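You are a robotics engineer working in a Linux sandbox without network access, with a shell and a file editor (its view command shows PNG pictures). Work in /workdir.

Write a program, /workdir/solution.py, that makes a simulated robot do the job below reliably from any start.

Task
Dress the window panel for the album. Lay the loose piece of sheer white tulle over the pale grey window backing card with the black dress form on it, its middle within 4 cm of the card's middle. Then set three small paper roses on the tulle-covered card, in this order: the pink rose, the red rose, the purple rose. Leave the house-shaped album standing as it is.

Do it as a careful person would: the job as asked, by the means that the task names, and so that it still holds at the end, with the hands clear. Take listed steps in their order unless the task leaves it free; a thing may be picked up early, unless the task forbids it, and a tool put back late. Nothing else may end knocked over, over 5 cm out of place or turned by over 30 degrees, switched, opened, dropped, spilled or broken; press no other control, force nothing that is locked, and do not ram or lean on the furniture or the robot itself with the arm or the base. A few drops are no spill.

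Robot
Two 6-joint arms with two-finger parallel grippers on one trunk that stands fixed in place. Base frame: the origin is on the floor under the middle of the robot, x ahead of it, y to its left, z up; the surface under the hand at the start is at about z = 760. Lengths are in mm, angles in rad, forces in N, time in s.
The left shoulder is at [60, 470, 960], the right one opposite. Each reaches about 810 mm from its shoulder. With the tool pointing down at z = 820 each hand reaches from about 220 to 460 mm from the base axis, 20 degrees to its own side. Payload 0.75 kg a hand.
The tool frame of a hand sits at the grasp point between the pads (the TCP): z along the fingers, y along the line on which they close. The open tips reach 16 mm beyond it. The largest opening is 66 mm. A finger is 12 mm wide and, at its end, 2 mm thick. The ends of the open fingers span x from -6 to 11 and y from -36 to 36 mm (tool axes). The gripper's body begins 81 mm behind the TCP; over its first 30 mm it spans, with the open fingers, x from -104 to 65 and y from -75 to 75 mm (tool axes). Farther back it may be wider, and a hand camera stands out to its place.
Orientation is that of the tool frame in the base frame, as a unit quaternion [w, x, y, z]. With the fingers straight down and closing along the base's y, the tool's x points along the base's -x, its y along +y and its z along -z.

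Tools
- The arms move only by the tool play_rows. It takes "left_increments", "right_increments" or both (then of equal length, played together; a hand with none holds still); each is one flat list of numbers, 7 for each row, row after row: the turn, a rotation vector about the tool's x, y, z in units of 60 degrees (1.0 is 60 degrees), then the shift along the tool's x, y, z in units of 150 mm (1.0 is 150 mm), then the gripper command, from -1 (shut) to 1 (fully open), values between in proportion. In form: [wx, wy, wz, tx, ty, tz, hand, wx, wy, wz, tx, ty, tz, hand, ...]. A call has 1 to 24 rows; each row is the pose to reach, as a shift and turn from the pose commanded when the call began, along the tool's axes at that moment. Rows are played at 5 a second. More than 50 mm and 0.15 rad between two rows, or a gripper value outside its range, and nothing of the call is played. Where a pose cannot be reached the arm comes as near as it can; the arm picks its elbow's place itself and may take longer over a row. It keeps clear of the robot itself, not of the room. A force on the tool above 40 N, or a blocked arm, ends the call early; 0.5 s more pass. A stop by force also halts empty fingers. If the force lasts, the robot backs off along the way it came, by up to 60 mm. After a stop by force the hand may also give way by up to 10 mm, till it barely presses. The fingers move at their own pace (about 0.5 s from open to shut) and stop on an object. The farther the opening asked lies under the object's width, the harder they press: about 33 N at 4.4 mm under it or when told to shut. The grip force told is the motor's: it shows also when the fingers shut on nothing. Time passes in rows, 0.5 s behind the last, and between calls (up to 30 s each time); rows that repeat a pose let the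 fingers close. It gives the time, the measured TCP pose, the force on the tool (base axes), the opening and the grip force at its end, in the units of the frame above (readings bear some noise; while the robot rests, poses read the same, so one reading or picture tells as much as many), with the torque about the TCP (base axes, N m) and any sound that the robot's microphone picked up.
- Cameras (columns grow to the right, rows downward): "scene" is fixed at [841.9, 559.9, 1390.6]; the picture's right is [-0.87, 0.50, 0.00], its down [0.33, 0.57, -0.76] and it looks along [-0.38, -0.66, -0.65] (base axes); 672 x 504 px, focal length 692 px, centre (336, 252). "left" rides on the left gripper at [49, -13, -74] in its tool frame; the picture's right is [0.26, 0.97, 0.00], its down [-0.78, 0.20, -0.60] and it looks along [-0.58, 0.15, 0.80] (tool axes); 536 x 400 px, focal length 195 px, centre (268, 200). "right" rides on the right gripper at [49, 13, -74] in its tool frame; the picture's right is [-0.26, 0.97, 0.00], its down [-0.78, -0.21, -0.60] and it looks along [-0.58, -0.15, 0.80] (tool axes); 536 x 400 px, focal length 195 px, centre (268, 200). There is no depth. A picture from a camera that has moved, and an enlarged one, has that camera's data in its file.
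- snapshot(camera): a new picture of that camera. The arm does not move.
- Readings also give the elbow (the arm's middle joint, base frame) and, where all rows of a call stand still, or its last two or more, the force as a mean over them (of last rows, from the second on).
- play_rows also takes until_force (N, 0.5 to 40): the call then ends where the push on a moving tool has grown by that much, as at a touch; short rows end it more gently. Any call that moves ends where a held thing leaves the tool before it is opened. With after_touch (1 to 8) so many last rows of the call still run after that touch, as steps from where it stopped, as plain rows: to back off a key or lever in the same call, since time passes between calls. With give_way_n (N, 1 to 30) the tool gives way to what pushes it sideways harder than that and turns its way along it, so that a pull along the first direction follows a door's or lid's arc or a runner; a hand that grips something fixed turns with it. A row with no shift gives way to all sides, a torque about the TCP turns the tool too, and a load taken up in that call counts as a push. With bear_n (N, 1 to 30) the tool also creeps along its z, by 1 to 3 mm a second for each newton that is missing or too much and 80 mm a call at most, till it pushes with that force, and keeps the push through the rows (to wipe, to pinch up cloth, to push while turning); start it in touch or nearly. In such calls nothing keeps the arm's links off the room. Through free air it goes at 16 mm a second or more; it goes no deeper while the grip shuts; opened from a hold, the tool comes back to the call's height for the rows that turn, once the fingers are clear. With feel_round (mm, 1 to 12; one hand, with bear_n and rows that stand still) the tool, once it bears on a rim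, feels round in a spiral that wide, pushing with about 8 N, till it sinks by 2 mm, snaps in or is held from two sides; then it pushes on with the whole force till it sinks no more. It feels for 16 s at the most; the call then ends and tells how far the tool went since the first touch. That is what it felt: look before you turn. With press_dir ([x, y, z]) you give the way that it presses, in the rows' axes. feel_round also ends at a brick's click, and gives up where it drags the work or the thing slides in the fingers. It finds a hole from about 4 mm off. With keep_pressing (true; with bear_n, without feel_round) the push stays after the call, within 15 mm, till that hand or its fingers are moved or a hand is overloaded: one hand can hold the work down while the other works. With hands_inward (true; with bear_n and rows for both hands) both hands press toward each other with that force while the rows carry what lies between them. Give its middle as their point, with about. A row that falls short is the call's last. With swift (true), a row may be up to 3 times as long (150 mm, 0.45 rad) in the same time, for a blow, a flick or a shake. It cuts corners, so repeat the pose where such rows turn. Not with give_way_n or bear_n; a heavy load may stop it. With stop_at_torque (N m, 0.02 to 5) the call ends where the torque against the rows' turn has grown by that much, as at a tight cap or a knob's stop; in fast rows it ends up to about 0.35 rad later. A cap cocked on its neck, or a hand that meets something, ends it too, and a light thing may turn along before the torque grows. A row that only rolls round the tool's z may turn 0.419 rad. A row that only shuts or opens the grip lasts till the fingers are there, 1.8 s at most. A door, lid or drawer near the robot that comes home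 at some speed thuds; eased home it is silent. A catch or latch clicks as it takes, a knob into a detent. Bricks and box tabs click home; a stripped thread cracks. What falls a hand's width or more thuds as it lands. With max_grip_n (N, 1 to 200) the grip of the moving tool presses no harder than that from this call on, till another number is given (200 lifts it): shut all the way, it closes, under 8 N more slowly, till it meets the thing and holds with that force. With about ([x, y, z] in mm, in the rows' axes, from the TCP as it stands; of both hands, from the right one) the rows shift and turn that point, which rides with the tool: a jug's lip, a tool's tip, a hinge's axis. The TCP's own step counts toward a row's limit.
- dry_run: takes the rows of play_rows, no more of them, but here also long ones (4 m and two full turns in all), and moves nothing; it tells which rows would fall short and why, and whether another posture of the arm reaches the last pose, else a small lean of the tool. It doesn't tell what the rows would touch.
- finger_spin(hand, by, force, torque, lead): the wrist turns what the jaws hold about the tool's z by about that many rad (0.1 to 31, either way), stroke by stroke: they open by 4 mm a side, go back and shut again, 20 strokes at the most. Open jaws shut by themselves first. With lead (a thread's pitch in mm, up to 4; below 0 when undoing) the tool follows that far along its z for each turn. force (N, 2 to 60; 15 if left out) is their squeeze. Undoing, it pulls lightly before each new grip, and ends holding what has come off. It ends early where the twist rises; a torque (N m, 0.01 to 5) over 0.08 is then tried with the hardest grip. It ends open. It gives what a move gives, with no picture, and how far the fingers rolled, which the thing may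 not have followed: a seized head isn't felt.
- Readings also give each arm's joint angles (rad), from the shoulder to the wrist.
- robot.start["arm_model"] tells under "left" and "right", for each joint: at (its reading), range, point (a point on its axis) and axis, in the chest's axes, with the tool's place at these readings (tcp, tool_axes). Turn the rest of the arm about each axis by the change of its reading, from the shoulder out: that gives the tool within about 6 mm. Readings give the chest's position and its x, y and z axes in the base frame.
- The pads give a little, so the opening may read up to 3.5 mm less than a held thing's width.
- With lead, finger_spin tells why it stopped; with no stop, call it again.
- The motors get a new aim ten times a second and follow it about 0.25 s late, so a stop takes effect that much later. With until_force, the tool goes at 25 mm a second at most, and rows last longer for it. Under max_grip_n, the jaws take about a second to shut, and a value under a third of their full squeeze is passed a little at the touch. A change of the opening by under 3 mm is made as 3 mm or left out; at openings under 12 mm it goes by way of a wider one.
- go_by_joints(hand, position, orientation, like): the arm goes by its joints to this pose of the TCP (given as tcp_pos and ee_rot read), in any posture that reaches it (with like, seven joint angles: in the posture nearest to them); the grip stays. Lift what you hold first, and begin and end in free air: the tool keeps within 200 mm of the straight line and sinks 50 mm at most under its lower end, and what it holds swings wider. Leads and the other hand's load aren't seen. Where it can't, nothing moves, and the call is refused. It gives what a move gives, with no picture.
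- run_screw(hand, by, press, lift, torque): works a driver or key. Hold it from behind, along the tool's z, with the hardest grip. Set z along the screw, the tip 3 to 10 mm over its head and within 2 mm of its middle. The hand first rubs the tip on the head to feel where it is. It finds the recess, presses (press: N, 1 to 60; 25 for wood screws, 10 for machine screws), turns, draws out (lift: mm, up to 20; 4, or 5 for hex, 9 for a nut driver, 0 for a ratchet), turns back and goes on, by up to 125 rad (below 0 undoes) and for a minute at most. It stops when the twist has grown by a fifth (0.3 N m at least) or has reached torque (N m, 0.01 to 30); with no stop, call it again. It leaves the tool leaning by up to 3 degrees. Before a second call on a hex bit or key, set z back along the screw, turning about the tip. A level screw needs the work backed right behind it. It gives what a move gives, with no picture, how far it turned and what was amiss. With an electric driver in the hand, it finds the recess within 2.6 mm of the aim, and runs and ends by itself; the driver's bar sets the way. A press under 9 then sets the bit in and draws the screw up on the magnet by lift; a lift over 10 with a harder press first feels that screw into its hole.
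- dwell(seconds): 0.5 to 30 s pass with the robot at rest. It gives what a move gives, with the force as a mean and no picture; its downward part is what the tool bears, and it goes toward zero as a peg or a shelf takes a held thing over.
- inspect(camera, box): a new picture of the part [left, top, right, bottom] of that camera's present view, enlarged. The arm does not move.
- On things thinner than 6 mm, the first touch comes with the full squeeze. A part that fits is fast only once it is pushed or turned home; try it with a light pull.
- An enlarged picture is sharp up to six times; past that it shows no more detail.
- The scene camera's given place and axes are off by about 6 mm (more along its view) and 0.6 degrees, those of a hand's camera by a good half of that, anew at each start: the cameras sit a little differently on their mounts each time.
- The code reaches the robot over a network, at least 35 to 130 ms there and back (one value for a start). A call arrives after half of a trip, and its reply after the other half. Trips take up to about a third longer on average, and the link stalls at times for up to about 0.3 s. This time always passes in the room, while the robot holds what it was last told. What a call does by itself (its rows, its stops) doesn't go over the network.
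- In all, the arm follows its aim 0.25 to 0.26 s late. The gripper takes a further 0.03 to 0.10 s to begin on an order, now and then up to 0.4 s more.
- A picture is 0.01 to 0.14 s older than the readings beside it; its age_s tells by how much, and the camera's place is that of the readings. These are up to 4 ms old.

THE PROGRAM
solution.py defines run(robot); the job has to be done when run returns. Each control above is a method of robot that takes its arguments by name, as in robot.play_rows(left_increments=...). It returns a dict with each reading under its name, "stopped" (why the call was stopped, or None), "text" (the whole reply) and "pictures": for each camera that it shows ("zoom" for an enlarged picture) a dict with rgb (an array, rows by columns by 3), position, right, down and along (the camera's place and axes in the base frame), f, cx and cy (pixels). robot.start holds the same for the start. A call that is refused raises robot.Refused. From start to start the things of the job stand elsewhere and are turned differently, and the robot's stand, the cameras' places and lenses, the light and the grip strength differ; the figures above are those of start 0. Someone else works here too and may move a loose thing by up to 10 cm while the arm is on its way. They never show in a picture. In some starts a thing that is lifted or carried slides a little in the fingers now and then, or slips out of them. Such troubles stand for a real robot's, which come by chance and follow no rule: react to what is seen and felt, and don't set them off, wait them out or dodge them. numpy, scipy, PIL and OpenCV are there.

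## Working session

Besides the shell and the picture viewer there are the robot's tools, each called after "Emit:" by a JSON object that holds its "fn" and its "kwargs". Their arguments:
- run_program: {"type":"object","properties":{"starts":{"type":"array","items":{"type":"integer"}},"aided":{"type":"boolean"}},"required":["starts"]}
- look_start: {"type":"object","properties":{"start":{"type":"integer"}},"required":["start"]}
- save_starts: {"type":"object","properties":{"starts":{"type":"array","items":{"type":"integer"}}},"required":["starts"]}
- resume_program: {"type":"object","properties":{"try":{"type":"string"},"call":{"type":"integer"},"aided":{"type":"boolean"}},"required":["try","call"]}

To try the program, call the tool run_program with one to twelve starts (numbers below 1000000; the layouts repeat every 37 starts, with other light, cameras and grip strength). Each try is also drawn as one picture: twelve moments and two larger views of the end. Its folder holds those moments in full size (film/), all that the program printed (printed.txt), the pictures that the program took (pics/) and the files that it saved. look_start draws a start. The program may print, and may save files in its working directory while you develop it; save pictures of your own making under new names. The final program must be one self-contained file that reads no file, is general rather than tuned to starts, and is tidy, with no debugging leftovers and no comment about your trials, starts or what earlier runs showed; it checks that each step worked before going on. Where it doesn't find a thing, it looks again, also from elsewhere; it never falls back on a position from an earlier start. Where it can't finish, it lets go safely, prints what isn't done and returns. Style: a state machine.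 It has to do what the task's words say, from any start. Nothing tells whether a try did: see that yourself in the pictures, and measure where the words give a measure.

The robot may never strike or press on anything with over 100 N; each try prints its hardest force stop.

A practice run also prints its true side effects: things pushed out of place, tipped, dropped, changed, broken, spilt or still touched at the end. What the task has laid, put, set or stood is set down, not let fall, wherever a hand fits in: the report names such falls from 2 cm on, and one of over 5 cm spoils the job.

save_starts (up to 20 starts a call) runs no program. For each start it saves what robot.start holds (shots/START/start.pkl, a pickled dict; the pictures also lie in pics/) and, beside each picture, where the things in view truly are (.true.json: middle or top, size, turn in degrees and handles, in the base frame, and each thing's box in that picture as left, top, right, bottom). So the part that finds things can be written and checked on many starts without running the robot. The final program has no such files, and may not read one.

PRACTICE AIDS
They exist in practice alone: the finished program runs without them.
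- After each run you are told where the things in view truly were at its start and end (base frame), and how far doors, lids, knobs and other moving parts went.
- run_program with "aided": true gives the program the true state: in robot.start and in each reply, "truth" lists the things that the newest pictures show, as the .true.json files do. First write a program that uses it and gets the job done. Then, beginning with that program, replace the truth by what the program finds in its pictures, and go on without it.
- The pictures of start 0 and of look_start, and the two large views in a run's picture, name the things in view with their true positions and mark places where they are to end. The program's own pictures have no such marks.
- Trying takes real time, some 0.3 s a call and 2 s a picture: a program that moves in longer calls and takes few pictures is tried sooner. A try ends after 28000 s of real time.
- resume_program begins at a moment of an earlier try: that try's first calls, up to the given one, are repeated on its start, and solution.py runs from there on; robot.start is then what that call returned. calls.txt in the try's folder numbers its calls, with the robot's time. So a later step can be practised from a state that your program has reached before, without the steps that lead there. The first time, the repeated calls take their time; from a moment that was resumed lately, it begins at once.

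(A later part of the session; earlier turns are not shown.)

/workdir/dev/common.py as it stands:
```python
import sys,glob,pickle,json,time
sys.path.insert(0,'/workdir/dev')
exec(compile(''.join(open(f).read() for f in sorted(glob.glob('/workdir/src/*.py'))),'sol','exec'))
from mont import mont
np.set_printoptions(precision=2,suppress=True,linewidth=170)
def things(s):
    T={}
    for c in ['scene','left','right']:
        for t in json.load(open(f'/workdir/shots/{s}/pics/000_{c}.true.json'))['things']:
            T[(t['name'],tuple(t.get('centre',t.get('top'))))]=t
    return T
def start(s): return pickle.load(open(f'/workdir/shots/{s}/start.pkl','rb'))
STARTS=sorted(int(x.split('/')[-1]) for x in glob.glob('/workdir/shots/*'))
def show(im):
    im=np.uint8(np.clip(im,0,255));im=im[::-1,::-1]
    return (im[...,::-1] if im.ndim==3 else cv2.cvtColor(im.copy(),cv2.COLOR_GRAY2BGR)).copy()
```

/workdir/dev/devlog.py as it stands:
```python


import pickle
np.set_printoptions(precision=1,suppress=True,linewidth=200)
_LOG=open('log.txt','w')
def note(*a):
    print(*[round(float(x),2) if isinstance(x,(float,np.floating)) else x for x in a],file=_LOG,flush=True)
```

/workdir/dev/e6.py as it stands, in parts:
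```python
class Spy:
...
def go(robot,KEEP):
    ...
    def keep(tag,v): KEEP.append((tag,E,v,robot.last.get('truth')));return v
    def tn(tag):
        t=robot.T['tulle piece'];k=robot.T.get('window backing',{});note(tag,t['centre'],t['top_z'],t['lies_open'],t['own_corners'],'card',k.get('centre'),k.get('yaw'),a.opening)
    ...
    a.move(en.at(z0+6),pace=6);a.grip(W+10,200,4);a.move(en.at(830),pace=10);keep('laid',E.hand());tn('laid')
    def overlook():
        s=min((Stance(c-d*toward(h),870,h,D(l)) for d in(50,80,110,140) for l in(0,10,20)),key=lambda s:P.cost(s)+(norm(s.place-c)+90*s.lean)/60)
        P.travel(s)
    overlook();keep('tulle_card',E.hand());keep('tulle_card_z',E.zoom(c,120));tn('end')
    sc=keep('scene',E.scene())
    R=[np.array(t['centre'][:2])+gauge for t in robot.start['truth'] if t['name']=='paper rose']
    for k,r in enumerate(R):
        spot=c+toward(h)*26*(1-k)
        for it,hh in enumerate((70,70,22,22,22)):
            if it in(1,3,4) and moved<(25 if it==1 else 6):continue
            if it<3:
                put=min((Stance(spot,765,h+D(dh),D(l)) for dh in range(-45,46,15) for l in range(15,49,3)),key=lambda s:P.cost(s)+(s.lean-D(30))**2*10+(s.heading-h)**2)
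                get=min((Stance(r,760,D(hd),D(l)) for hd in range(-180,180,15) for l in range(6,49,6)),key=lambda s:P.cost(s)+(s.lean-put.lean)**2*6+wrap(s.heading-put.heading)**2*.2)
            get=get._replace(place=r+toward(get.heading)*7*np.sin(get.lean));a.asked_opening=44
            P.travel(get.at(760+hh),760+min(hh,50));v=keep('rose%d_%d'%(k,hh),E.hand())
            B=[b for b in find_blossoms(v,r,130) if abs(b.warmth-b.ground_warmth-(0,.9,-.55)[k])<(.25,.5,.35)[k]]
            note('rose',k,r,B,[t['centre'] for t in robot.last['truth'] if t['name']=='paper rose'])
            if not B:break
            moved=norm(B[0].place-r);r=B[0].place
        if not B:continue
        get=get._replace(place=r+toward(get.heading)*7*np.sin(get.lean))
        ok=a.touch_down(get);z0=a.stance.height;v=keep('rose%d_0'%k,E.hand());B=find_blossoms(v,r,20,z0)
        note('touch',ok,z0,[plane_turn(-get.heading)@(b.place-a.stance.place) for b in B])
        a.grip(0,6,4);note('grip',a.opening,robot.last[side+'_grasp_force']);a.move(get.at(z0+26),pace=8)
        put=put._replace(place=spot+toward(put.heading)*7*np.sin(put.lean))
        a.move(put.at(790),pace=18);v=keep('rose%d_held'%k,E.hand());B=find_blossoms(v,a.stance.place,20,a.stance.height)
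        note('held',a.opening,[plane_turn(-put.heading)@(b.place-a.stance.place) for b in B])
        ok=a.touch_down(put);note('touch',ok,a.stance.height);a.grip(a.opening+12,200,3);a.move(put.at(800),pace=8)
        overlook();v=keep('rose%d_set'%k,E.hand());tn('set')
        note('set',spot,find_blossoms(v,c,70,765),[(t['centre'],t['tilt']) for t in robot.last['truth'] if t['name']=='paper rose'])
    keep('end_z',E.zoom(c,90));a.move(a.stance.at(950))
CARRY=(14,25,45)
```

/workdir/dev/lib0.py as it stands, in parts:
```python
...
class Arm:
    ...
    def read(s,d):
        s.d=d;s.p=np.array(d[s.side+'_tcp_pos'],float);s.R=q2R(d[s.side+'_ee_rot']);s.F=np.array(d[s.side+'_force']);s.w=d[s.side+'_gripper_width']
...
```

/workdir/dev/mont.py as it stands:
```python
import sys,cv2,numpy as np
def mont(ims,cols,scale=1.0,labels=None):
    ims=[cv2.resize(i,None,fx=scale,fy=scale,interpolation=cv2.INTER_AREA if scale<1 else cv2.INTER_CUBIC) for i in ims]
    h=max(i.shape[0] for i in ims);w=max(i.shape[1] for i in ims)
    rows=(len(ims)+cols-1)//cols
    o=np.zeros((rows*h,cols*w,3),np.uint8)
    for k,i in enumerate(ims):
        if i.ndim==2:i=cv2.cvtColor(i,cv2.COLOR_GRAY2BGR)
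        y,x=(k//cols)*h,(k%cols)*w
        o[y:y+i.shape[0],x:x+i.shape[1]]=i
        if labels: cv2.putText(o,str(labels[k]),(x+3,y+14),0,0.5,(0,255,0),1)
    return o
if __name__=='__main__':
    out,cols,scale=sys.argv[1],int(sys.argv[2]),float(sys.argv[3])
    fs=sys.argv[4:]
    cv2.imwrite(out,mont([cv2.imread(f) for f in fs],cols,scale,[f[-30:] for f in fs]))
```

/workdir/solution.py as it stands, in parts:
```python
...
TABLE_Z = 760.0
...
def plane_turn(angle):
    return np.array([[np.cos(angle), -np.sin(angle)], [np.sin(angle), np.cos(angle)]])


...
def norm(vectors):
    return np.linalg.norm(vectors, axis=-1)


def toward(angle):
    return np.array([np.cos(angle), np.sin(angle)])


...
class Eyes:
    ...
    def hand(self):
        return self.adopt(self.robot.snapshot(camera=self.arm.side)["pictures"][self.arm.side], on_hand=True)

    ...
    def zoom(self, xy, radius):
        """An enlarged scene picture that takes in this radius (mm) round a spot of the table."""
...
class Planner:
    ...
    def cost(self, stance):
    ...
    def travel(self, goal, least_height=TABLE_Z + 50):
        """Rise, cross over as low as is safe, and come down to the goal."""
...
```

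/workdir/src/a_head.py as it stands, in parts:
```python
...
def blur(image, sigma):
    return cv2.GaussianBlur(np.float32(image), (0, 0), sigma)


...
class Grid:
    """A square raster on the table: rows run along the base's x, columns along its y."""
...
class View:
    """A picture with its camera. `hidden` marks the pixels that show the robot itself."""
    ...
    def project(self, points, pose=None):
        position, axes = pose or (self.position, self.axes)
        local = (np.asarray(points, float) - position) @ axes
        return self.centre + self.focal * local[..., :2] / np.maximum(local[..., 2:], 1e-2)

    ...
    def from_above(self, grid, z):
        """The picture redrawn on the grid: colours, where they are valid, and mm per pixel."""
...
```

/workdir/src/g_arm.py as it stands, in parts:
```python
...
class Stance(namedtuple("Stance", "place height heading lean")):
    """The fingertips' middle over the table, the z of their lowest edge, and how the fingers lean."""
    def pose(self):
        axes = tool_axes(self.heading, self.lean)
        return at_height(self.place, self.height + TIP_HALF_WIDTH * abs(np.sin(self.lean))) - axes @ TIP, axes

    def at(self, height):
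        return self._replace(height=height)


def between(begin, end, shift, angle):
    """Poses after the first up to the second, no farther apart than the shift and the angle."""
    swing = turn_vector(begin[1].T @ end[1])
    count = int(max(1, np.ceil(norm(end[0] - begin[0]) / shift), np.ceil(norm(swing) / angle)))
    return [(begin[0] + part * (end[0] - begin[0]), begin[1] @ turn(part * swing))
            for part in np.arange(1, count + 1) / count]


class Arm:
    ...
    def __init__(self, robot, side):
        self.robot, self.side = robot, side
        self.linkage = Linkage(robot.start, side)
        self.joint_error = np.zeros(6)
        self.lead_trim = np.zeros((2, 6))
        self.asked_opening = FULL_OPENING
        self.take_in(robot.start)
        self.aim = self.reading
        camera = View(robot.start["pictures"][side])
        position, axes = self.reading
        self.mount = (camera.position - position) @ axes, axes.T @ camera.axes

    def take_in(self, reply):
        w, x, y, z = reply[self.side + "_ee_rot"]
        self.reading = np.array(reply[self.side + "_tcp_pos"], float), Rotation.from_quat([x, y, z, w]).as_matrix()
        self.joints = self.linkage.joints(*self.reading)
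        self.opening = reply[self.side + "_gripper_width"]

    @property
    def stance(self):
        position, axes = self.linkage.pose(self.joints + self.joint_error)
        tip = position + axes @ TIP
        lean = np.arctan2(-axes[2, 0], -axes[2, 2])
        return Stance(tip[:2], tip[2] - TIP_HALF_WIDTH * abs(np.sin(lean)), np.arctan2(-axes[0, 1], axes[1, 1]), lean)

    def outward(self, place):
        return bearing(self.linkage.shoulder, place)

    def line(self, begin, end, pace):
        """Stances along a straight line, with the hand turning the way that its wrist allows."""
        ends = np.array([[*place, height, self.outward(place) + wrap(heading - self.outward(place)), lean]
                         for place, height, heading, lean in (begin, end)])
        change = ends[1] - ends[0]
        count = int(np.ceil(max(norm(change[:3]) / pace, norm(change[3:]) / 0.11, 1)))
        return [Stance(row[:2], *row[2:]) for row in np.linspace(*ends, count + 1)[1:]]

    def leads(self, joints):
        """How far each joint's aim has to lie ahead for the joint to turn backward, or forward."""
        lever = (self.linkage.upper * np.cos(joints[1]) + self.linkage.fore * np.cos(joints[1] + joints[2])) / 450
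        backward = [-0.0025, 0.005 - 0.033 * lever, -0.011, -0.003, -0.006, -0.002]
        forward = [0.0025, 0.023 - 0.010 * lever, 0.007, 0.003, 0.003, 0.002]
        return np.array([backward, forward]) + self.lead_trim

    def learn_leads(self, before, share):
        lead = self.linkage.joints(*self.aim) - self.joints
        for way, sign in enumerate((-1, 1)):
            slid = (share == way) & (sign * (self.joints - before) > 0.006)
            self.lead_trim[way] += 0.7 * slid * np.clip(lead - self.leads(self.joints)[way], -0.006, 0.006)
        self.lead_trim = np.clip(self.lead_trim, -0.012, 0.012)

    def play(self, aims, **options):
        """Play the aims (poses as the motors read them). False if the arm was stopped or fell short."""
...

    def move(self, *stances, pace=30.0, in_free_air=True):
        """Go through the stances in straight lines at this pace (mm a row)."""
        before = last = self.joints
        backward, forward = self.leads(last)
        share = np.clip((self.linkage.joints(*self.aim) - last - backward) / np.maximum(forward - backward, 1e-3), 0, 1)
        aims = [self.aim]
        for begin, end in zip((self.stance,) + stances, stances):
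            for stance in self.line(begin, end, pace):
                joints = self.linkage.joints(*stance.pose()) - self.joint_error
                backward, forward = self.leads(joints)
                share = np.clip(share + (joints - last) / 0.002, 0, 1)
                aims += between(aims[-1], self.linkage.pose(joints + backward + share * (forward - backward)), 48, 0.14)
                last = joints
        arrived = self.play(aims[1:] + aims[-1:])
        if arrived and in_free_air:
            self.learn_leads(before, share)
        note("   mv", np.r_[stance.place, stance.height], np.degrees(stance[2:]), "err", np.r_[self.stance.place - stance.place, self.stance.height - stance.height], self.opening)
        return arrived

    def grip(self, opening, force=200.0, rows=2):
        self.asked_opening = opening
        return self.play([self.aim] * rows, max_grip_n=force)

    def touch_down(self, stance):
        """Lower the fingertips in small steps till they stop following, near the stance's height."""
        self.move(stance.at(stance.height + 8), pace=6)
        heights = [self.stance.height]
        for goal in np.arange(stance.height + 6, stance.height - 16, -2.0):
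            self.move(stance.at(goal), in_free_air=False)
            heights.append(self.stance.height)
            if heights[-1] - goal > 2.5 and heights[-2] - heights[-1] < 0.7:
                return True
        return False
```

View /workdir/runs/010_start3/film.png

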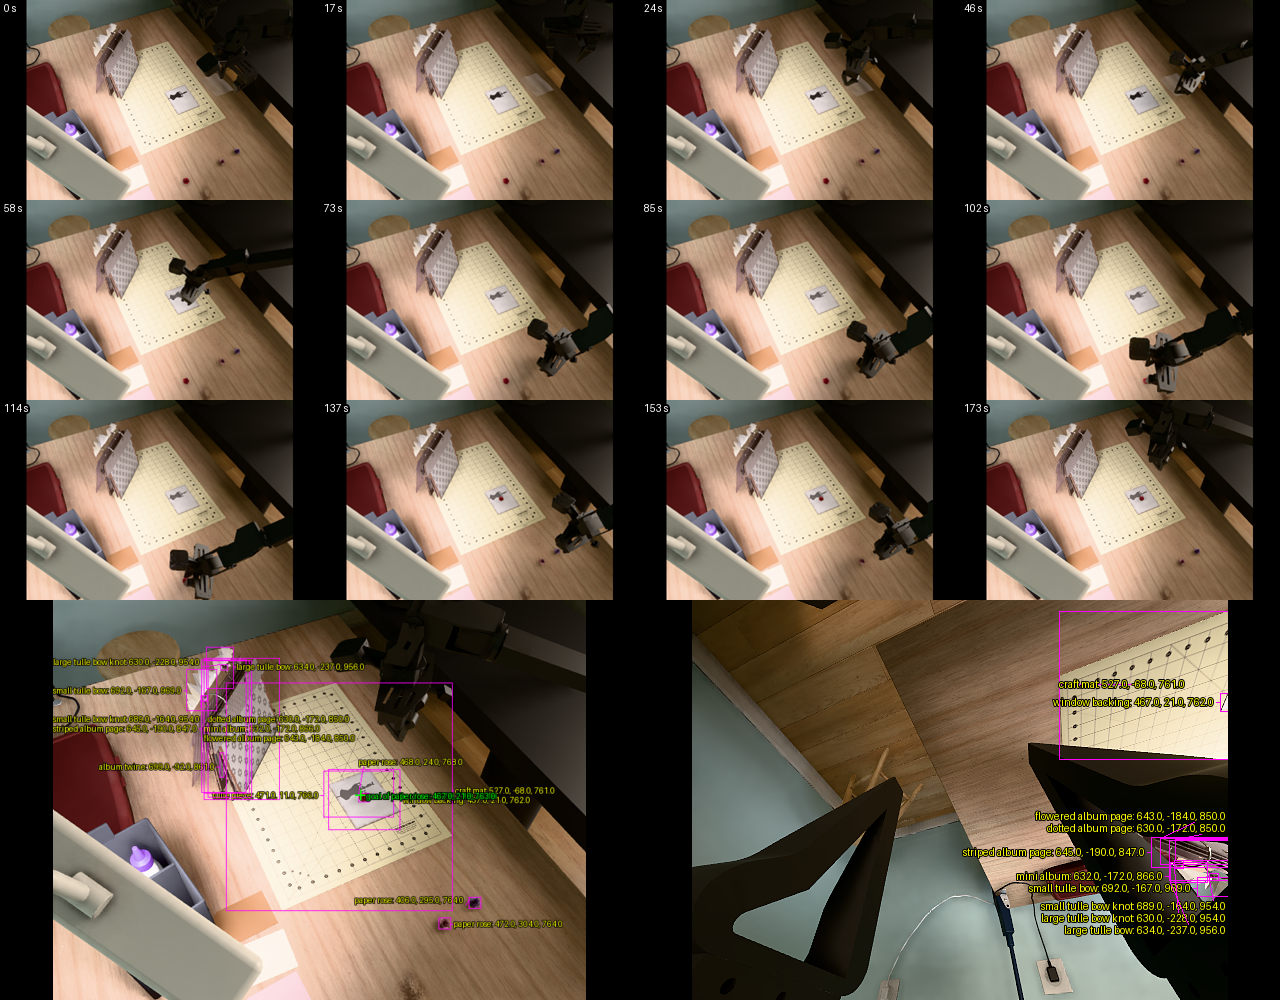

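```bash
cd /workdir; cat >> dev/common.py <<'E'
def load(run):
    out=[]
    for tag,d,tr in pickle.load(open(f'/workdir/runs/{run}/views.pkl','rb')):
        v=View.__new__(View);v.__dict__=d;out.append((tag,v,tr))
    return out
def runs(pat): return [x.split('/')[-2] for x in sorted(glob.glob(f'/workdir/runs/{pat}/views.pkl'))]
E
cat > dev/t_tul0.py <<'E'
from common import *
ims=[];lab=[]
for r in runs(sys.argv[1]):
    for tag,v,tr in load(r):
        if tag in sys.argv[3:]:
            t=[t for t in tr if t['name']=='tulle piece']
            if not t:continue
            g=Grid(t[0]['centre'],100,1.0);c,va,_=v.from_above(g,t[0]['centre'][2]);c[~va]=(0,0,90);ims.append(show(c));lab.append(r[9:]+tag)
cv2.imwrite('dev/m1.png',mont(ims,int(sys.argv[2]),1.2,lab))
E
python dev/t_tul0.py '010*' 5 tulle_wood tulle_wood_z held held_z laid tulle_card tulle_card_z rose1_set; grep -v '   mv' runs/010_start12/log.txt | cut -c1-200 | grep -v '^card\|^\['
```

```text
cal 315 342 [-0.7 -0.1  0.2  2.7  2.   3.1] [-0.1  2.3  0.5] (array([462.,  79.]), np.float64(0.0), 0.9384282231330872)
before [304.0, 67.0, 763.0] 766.0 1.0 [[258.0, 121.0, 760.0], [266.0, 14.0, 760.0], [348.0, 14.0, 760.0], [340.0, 121.0, 760.0]] card [467.0, 72.0, 762.0] -90.0 65.9
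touch True 760.33
pinch 2.2
carry 14
lifted [323.0, 78.0, 769.0] 782.0 0.92 [[258.0, 105.0, 777.0], [317.0, 17.0, 760.0], [387.0, 59.0, 762.0], [320.0, 118.0, 766.0]] card [467.0, 72.0, 762.0] -90.0 1.8
over [475.0, 66.0, 772.0] 786.0 0.92 [[411.0, 97.0, 778.0], [466.0, 5.0, 763.0], [537.0, 44.0, 763.0], [473.0, 106.0, 769.0]] card [467.0, 72.0, 762.0] -90.0 1.8
laid [480.0, 52.0, 767.0] 777.0 1.0 [[413.0, 74.0, 767.0], [478.0, -12.0, 762.0], [545.0, 34.0, 763.0], [477.0, 108.0, 766.0]] card [467.0, 72.0, 762.0] -90.0 46.4
end [480.0, 52.0, 767.0] 777.0 1.0 [[413.0, 74.0, 767.0], [478.0, -12.0, 762.0], [545.0, 34.0, 763.0], [477.0, 108.0, 766.0]] card [467.0, 72.0, 762.0] -90.0 46.4
rose 0 [352. 381.] [Blossom(place=array([349.8, 377.8]), strength=np.float64(0.34399271845817564), warmth=np.float32(0.23957062), ground_warmth=np.float32(0.3498211))] [[357.0, 374.0, 764.0], [523.0, 
rose 0 [349.8 377.8] [Blossom(place=array([434.6, 407.3]), strength=np.float64(0.35450571656227114), warmth=np.float32(0.25575352), ground_warmth=np.float32(0.37113905))] [[442.0, 403.0, 764.0], [523.
rose 0 [434.6 407.3] [Blossom(place=array([435.1, 407. ]), strength=np.float64(0.4837752056121826), warmth=np.float32(0.3140471), ground_warmth=np.float32(0.40542507))] [[442.0, 403.0, 764.0], [523.0,
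touch True 760.39 [array([-2.6,  0. ])]
grip 42.1 4.5
held 0.0 []
touch True 763.59
set [482.0, 52.0, 767.0] 777.0 1.0 [[414.0, 74.0, 767.0], [480.0, -12.0, 762.0], [547.0, 35.0, 762.0], [478.0, 109.0, 767.0]] card [467.0, 72.0, 762.0] -90.0 11.9
set [478.7  59.1] [] [([442.0, 403.0, 764.0], 0), ([523.0, 289.0, 764.0], 0), ([405.0, 282.0, 764.0], 0)]
rose 1 [518. 296.] [Blossom(place=array([515.6, 293.7]), strength=np.float64(0.9073785829544068), warmth=np.float32(1.1445806), ground_warmth=np.float32(0.34577465))] [[442.0, 403.0, 764.0], [523.0, 2
rose 1 [515.6 293.7] [Blossom(place=array([515.6, 293.5]), strength=np.float64(0.8551570415496826), warmth=np.float32(1.1540654), ground_warmth=np.float32(0.36593914))] [[442.0, 403.0, 764.0], [523.0,
touch True 760.19 [array([-3. , -0.8])]
grip 19.4 3.7
held 19.1 []
touch True 763.7
set [481.0, 50.0, 767.0] 777.0 1.0 [[413.0, 70.0, 765.0], [481.0, -14.0, 762.0], [546.0, 34.0, 763.0], [477.0, 108.0, 771.0]] card [467.0, 71.0, 762.0] -90.0 31.0
set [462.  79.] [Blossom(place=array([460.3,  77.3]), strength=np.float64(0.7795157551765441), warmth=np.float32(1.1232347), ground_warmth=np.float32(0.0071685314))] [([442.0, 403.0, 764.0], 0), ([466
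rose 2 [400. 289.] [Blossom(place=array([398.5, 287.2]), strength=np.float64(0.46028780937194824), warmth=np.float32(-0.2104783), ground_warmth=np.float32(0.3675623))] [[442.0, 403.0, 764.0], [466.0, 
rose 2 [398.5 287.2] [Blossom(place=array([398.4, 287.2]), strength=np.float64(0.47984772086143496), warmth=np.float32(-0.20246673), ground_warmth=np.float32(0.3815291))] [[442.0, 403.0, 764.0], [466.
touch True 759.92 [array([-1.5,  0.2])]
grip 40.3 7.1
held 0.0 []
touch True 762.9
set [485.0, 47.0, 766.0] 775.0 1.0 [[417.0, 70.0, 764.0], [481.0, -18.0, 762.0], [549.0, 27.0, 762.0], [485.0, 106.0, 767.0]] card [468.0, 70.0, 762.0] -90.0 11.9
set [445.3  98.9] [] [([442.0, 403.0, 764.0], 0), ([470.0, 70.0, 768.0], 4), ([405.0, 282.0, 764.0], 0)]
```

View /workdir/dev/m1.png

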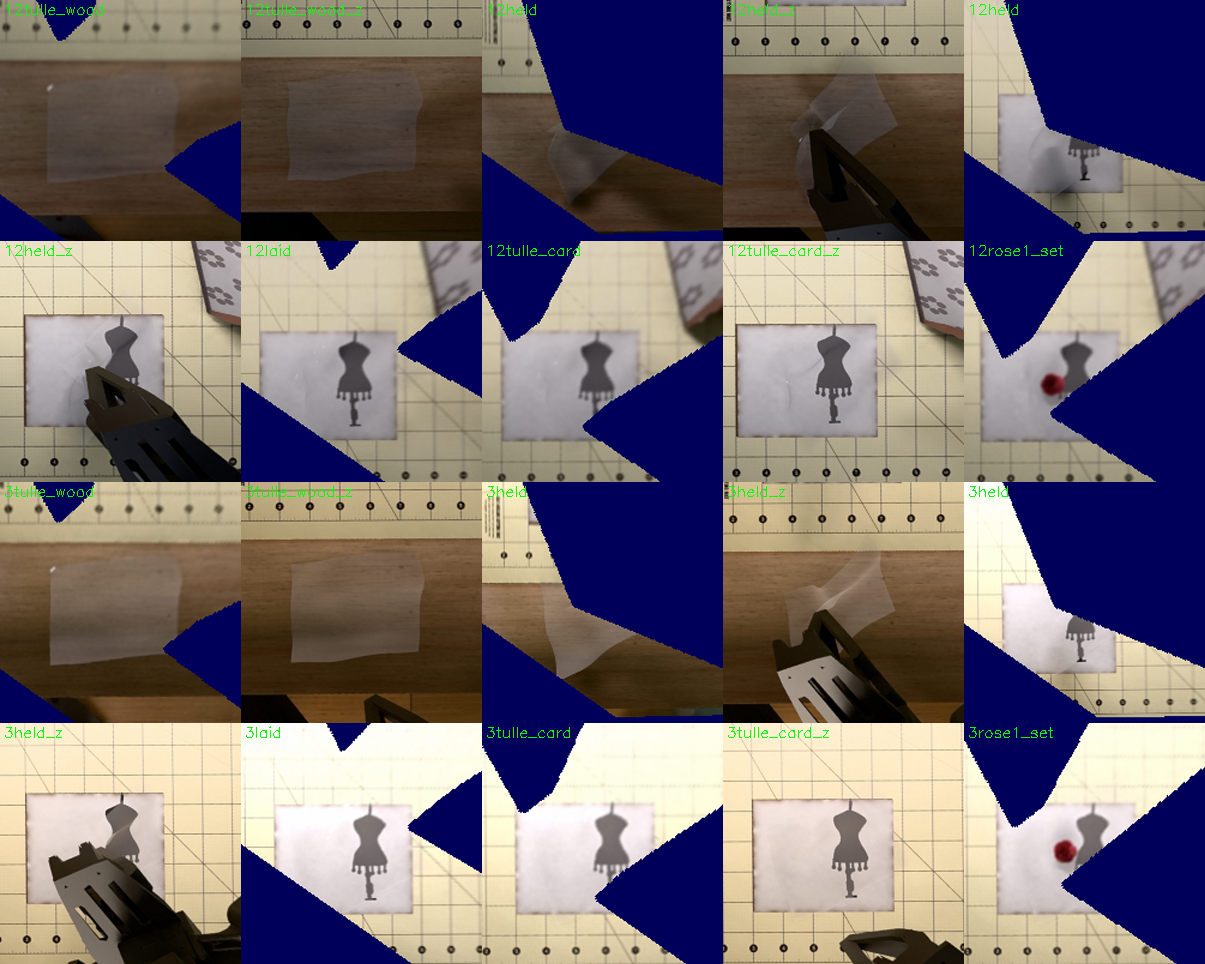

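```bash
cd /workdir; cat dev/e4.py | head -40; cat runs/007_start21/log.txt runs/008_start*/log.txt | grep -v '^card\|^\[\|^cal' | cut -c1-230 | head -60
cat > dev/t_tul1.py <<'E'
from common import *
ims=[]
for r in runs('010*'):
    for tag,v,tr in load(r):
        if tag in('tulle_wood_z','tulle_card_z'):
            t=[t for t in tr if t['name']=='tulle piece'][0];p=v.project(t['centre']).astype(int)
            c=v.rgb[p[1]-110:p[1]+110,p[0]-150:p[0]+150].astype(float);c=blur(c,1)
            lo,hi=np.percentile(c,[8,99]);ims.append(np.uint8(np.clip((c-lo)/(hi-lo)*255,0,255))[...,::-1])
cv2.imwrite('dev/m1.png',mont(ims,2,1.7))
E
python dev/t_tul1.py
```

```text
def run(robot):
    k={419.9:0,381.9:1,457.4:2}[robot.start['left_tcp_pos'][0]]
    robot=Spy(robot);a,E,V=prep(robot)
    w=[16,24,32][k]
    for sg,h,l,gf in[((1,1),-50,25,200),((-1,-1),-50,25,8),((1,-1),-50,25,200),((-1,1),-50,10,8)]:
        t=tt(robot);m=np.array(t['centre'][:2]);C=np.array(t['own_corners'])[:,:2];k=C[np.argmax((C-m)@sg)];u=np.array(sg)/2**.5
        R=tool_axes(np.radians(h),np.radians(l));c=k-u*(16+w/2);z0=760+6*np.sin(np.radians(l))
        a.asked_opening=w
        a.move(at_height(c,z0+40),R);a.move(at_height(c,z0+12),R,15)
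        a.move(at_height(c,z0-4),R,5);note('TRY',sg,l,w,gf,'down',a.tip-at_height(c,z0),'roll',np.degrees(a.axes[2,1]))
        V.append(E.hand())
        a.grip(0,gf,rows=5);note(' shut',a.opening);V.append(E.hand())
        a.move(at_height(c,z0+30),R,8);V.append(E.zoom(m,90));t=tt(robot);note(' T',a.opening,t['centre'],t['top_z'],t['lies_open'],[x[2] for x in t['own_corners']])
        a.move(at_height(c+u*5,z0+3),R,8);a.grip(w+10);a.move(at_height(c,z0+45),R,8);V.append(E.hand());V.append(E.zoom(m,90));t=tt(robot);note(' T',t['centre'],t['top_z'],t['lies_open'],[x[2] for x in t['own_corners']])
    pickle.dump([v.__dict__ for v in V],open('views.pkl','wb'))
hover [ 0.9  2.4 -3.6]
TRY -60 0 30 6 down [ 3.1 -1.9  3. ] roll 0.33 [3.4, -6.5, 16.8]
 shut 0.5 [ 2.1 -4.   3.2]
halted ['chest axes: [[1.0, 0.0, 0.0], [0.0, 1.0, 0.0], [0.0, 0.0, 1.0]]', 'stopped in row 4 (left hand): the held thing left the tool; the commanded pose is now the measured one']
 up 0.0 [ 2.6 -1.9 -8.6]
 T [310.0, 20.0, 763.0] 767.0 1.0 [761.0, 760.0, 760.0, 760.0]
 T [307.0, 20.0, 763.0] 767.0 1.0
hover [-0.9  1.2  0.7]
TRY -60 25 30 6 down [ 1.9 -4.6  2.9] roll -0.23 [-6.9, 10.8, 9.2]
 shut 1.7 [ 3.7 -5.8  3. ]
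 up 1.7 [-1.6  1.7  0.8]
 T [306.0, 16.0, 802.0] 826.0 0.9 [826.0, 812.0, 811.0, 793.0]
 T [308.0, 19.0, 764.0] 779.0 1.0
hover [-0.2  1.5  1.7]
TRY -60 25 45 6 down [ 1.5 -3.5  3. ] roll -0.0 [-3.3, 10.9, 10.4]
 shut 1.9 [ 1.5 -5.6  3.1]
 up 1.9 [ 0.2 -0.9  3.3]
 T [308.0, 16.0, 799.0] 820.0 0.56 [806.0, 771.0, 810.0, 775.0]
 T [309.0, 20.0, 768.0] 780.0 0.95
hover [-0.8  1.7  0.1]
TRY -60 25 18 6 down [ 2.6 -2.9  2.7] roll 0.21 [-5.3, 13.3, 10.6]
 shut 1.7 [ 3.6 -5.2  3.1]
 up 1.7 [-1.6  1.9  0.5]
 T [307.0, 20.0, 792.0] 808.0 0.74 [802.0, 770.0, 803.0, 784.0]
 T [305.0, 16.0, 767.0] 779.0 0.87
hover [-0.5  0.9  1.3]
TRY -60 25 30 2 down [ 1.3 -1.6  2.6] roll 0.15 [-5.9, 12.7, 7.6]
 shut 1.9 [ 2.4 -4.3  3. ]
 up 1.9 [-1.   0.3  2.5]
 T [303.0, 15.0, 800.0] 822.0 0.56 [813.0, 765.0, 821.0, 786.0]
 T [309.0, 19.0, 768.0] 781.0 0.83
hover [0.7 2.1 1. ]
TRY -60 25 30 12 down [ 3.7 -6.2  2.9] roll 0.25 [-5.4, 13.0, 16.9]
 shut 1.7 [ 3.6 -8.5  3.1]
 up 1.7 [-2.3  1.5  1.6]
 T [305.0, 19.0, 800.0] 821.0 0.57 [803.0, 776.0, 816.0, 786.0]
 T [308.0, 19.0, 769.0] 783.0 0.84
hover [-0.3  0.4 -1.8]
TRY -20 25 30 6 down [ 2.2 -4.9  2.9] roll -0.59 [-6.4, 13.8, 11.9]
 shut 1.9 [ 3.2 -7.   2.9]
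 up 1.9 [-0.6  1.9  3.1]
 T [307.0, 19.0, 798.0] 818.0 0.68 [793.0, 796.0, 811.0, 797.0]
 T [309.0, 22.0, 772.0] 792.0 0.84
TRY (1, 1) 25 32 200 down [ 3.5 -0.2  1. ] roll 0.62
 shut 1.7
 T 1.7 [311.0, 23.0, 794.0] 815.0 0.9 [782.0, 786.0, 814.0, 779.0]
 T [304.0, 19.0, 764.0] 770.0 1.0 [760.0, 760.0, 760.0, 760.0]
TRY (-1, -1) 25 32 8 down [ 3.8 -1.1  0.4] roll 0.53
 shut 1.7
 T 1.7 [295.0, 15.0, 782.0] 807.0 0.79 [798.0, 773.0, 767.0, 760.0]
 T [301.0, 22.0, 767.0] 779.0 0.98 [773.0, 760.0, 760.0, 760.0]
TRY (1, -1) 25 32 200 down [ 2.9 -0.2  0.9] roll 0.45
 shut 1.4
 T 1.4 [315.0, 31.0, 794.0] 827.0 0.7 [818.0, 760.0, 778.0, 823.0]
 T [306.0, 20.0, 767.0] 779.0 0.94 [773.0, 760.0, 766.0, 760.0]
TRY (-1, 1) 10 32 8 down [3.6 1.3 0.8] roll 0.66
 shut 1.7
 T 1.7 [313.0, 26.0, 802.0] 829.0 0.74 [801.0, 801.0, 825.0, 786.0]
 T [319.0, 36.0, 767.0] 782.0 0.87 [778.0, 761.0, 767.0, 760.0]
TRY (1, 1) 25 24 200 down [ 3.4 -4.8  2.6] roll 0.18
```

View /workdir/dev/m1.png

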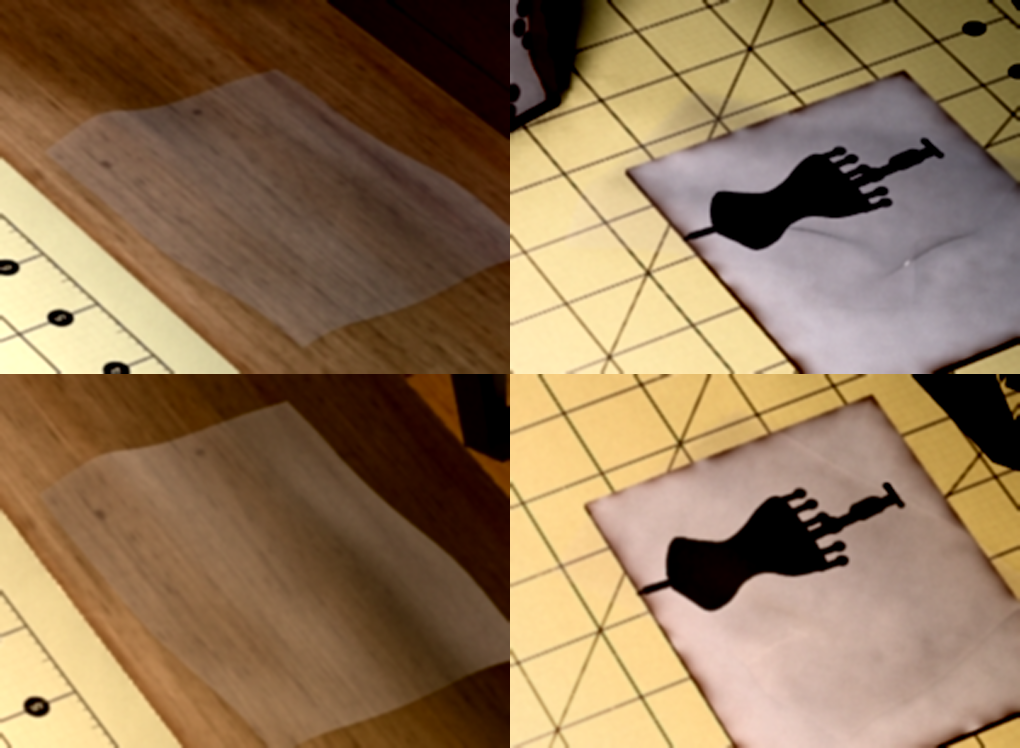

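```bash
cd /workdir; python - <<'E'
s=open('src/g_arm.py').read()
s=s.replace('''        self.take_in(robot.start)
        self.aim = self.reading
        camera''','''        self.take_in(robot.start)
        self.begin_afresh()
        camera''')
s=s.replace('''    @property
    def stance(self):
        position, axes = self.linkage.pose(self.joints + self.joint_error)
''','''    def begin_afresh(self):
        self.aim, self.planned, self.share = self.reading, self.joints, np.full(6, 0.5)

    @property
    def stance(self):
        return self.stance_of(self.joints)

    def stance_of(self, joints):
        position, axes = self.linkage.pose(joints + self.joint_error)
''')
s=s.replace("def learn_leads(self, before, share):","def learn_leads(self, before):").replace("slid = (share == way)","slid = (self.share == way)")
s=s.replace('''                self.aim = self.reading
                return False''','''                self.begin_afresh()
                return False''')
i=s.index("    def move(self")
s=s[:i]+'''    def move(self, *stances, pace=30.0, in_free_air=True):
        """Go through the stances in straight lines at this pace (mm a row)."""
        before, aims = self.joints, [self.aim]
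        for begin, end in zip((self.stance_of(self.planned),) + stances, stances):
            for stance in self.line(begin, end, pace):
                joints = self.linkage.joints(*stance.pose()) - self.joint_error
                backward, forward = self.leads(joints)
                self.share, self.planned = np.clip(self.share + (joints - self.planned) / 0.002, 0, 1), joints
                aims += between(aims[-1], self.linkage.pose(joints + backward + self.share * (forward - backward)), 48, 0.14)
        arrived = self.play(aims[1:] + aims[-1:])
        if arrived and in_free_air:
            self.learn_leads(before)
        note("   mv", np.r_[stance.place, stance.height], np.degrees(stance[2:]), "err", np.r_[self.stance.place - stance.place, self.stance.height - stance.height], self.opening)
        return arrived

    def grip(self, opening, force=200.0):
        """Move the fingers and wait till they are at rest."""
        self.asked_opening = opening
        for _ in range(5):
            before = self.opening
            self.play([self.aim] * 3, max_grip_n=force)
            if min(abs(self.opening - before), abs(self.opening - opening)) < 0.6:
                return

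    def touch_down(self, stance):
        """Lower the fingertips in small steps till they stop following, near the stance's height."""
        self.move(stance.at(stance.height + 9), pace=6)
        heights = [self.stance.height]
        for goal in np.arange(stance.height + 7, stance.height - 16, -2.0):
            if not self.move(stance.at(goal), in_free_air=False):
                return False
            heights.append(self.stance.height)
            if len(heights) > 2 and heights[-3] - heights[-1] < 1.2 and heights[-1] - goal > 2.5:
                return True
        return False
'''
open('src/g_arm.py','w').write(s)
s=open('dev/e6.py').read()
a=s.index("    W=36;h=");b=s.index("    def overlook")
s=s[:a]+'''    W,hh,off,H=PAR[robot.start['left_tcp_pos'][0]];h=ang+D(hh);note('PAR',W,hh,off,H)
    t=np.array(robot.T['tulle piece']['centre'][:2])+gauge
    P.travel(Stance(t+10*toward(h),850,h,D(0)));keep('tulle_wood',E.hand());keep('tulle_wood_z',E.zoom(t,120));tn('before')
    t=np.array(robot.T['tulle piece']['centre'][:2])+gauge
    off=plane_turn(ang)@off
    st=Stance(t+off,TABLE_Z,h,D(25));a.asked_opening=W
    P.travel(st.at(790),790);keep('tulle_low',E.hand());ok=a.touch_down(st);z0=a.stance.height;note('touch',ok,z0)
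    a.move(st.at(z0-5),in_free_air=False);a.grip(0);note('pinch',a.opening)
    a.move(st.at(z0+H),pace=8);keep('held',E.hand());keep('held_z',E.zoom(t,120));tn('lifted')
    goal=c+off
    en=min((Stance(goal,z0+H,h+D(dh),D(l)) for l in range(25,49,3) for dh in(0,10,20)),key=lambda s:P.cost(s.at(765))+(s.lean-D(25))**2*10+(s.heading-h)**2*20)
    a.move(en,pace=12);keep('held',E.hand());tn('over');note(en)
    a.move(en.at(z0+6),pace=6);a.grip(W+4);a.move(en.at(830),pace=10);keep('laid',E.hand());tn('laid');h=ang+D(-60)
'''+s[b:]
s=s.replace("for d in(50,80,110,140) for l in(0,10,20))","for d in(-20,0,20,50,80,110,140) for l in(0,10,20))").replace("(norm(s.place-c)+90*s.lean)/60)\n        P.travel(s)","(norm(s.place-c-20*toward(h))+90*s.lean)/30)\n        a.asked_opening=66;P.travel(s)")
s=s.replace("spot=c+toward(h)*26*(1-k)","spot=c+plane_turn(ang)@[-6,26*(k-1)]")
s=s.replace("a.grip(0,6,4);","a.move(get.at(z0+1.5),in_free_air=False);a.grip(0,8);").replace("a.grip(a.opening+12,200,3)","a.move(put.at(a.stance.height+1),in_free_air=False);a.grip(a.opening+10)")
s=s.replace("CARRY=(14,25,45)","PAR={328.1:(32,-90,[20,0],22),470.4:(24,-90,[21,0],22),350.4:(32,-90,[20,25],22),288.6:(28,-90,[20,-25],22),314.3:(20,-90,[22,-20],22)}")
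open('dev/e6.py','w').write(s)
E
cat src/*.py dev/devlog.py dev/e6.py > solution.py; python -m py_compile solution.py
```

```text
(no output)
```

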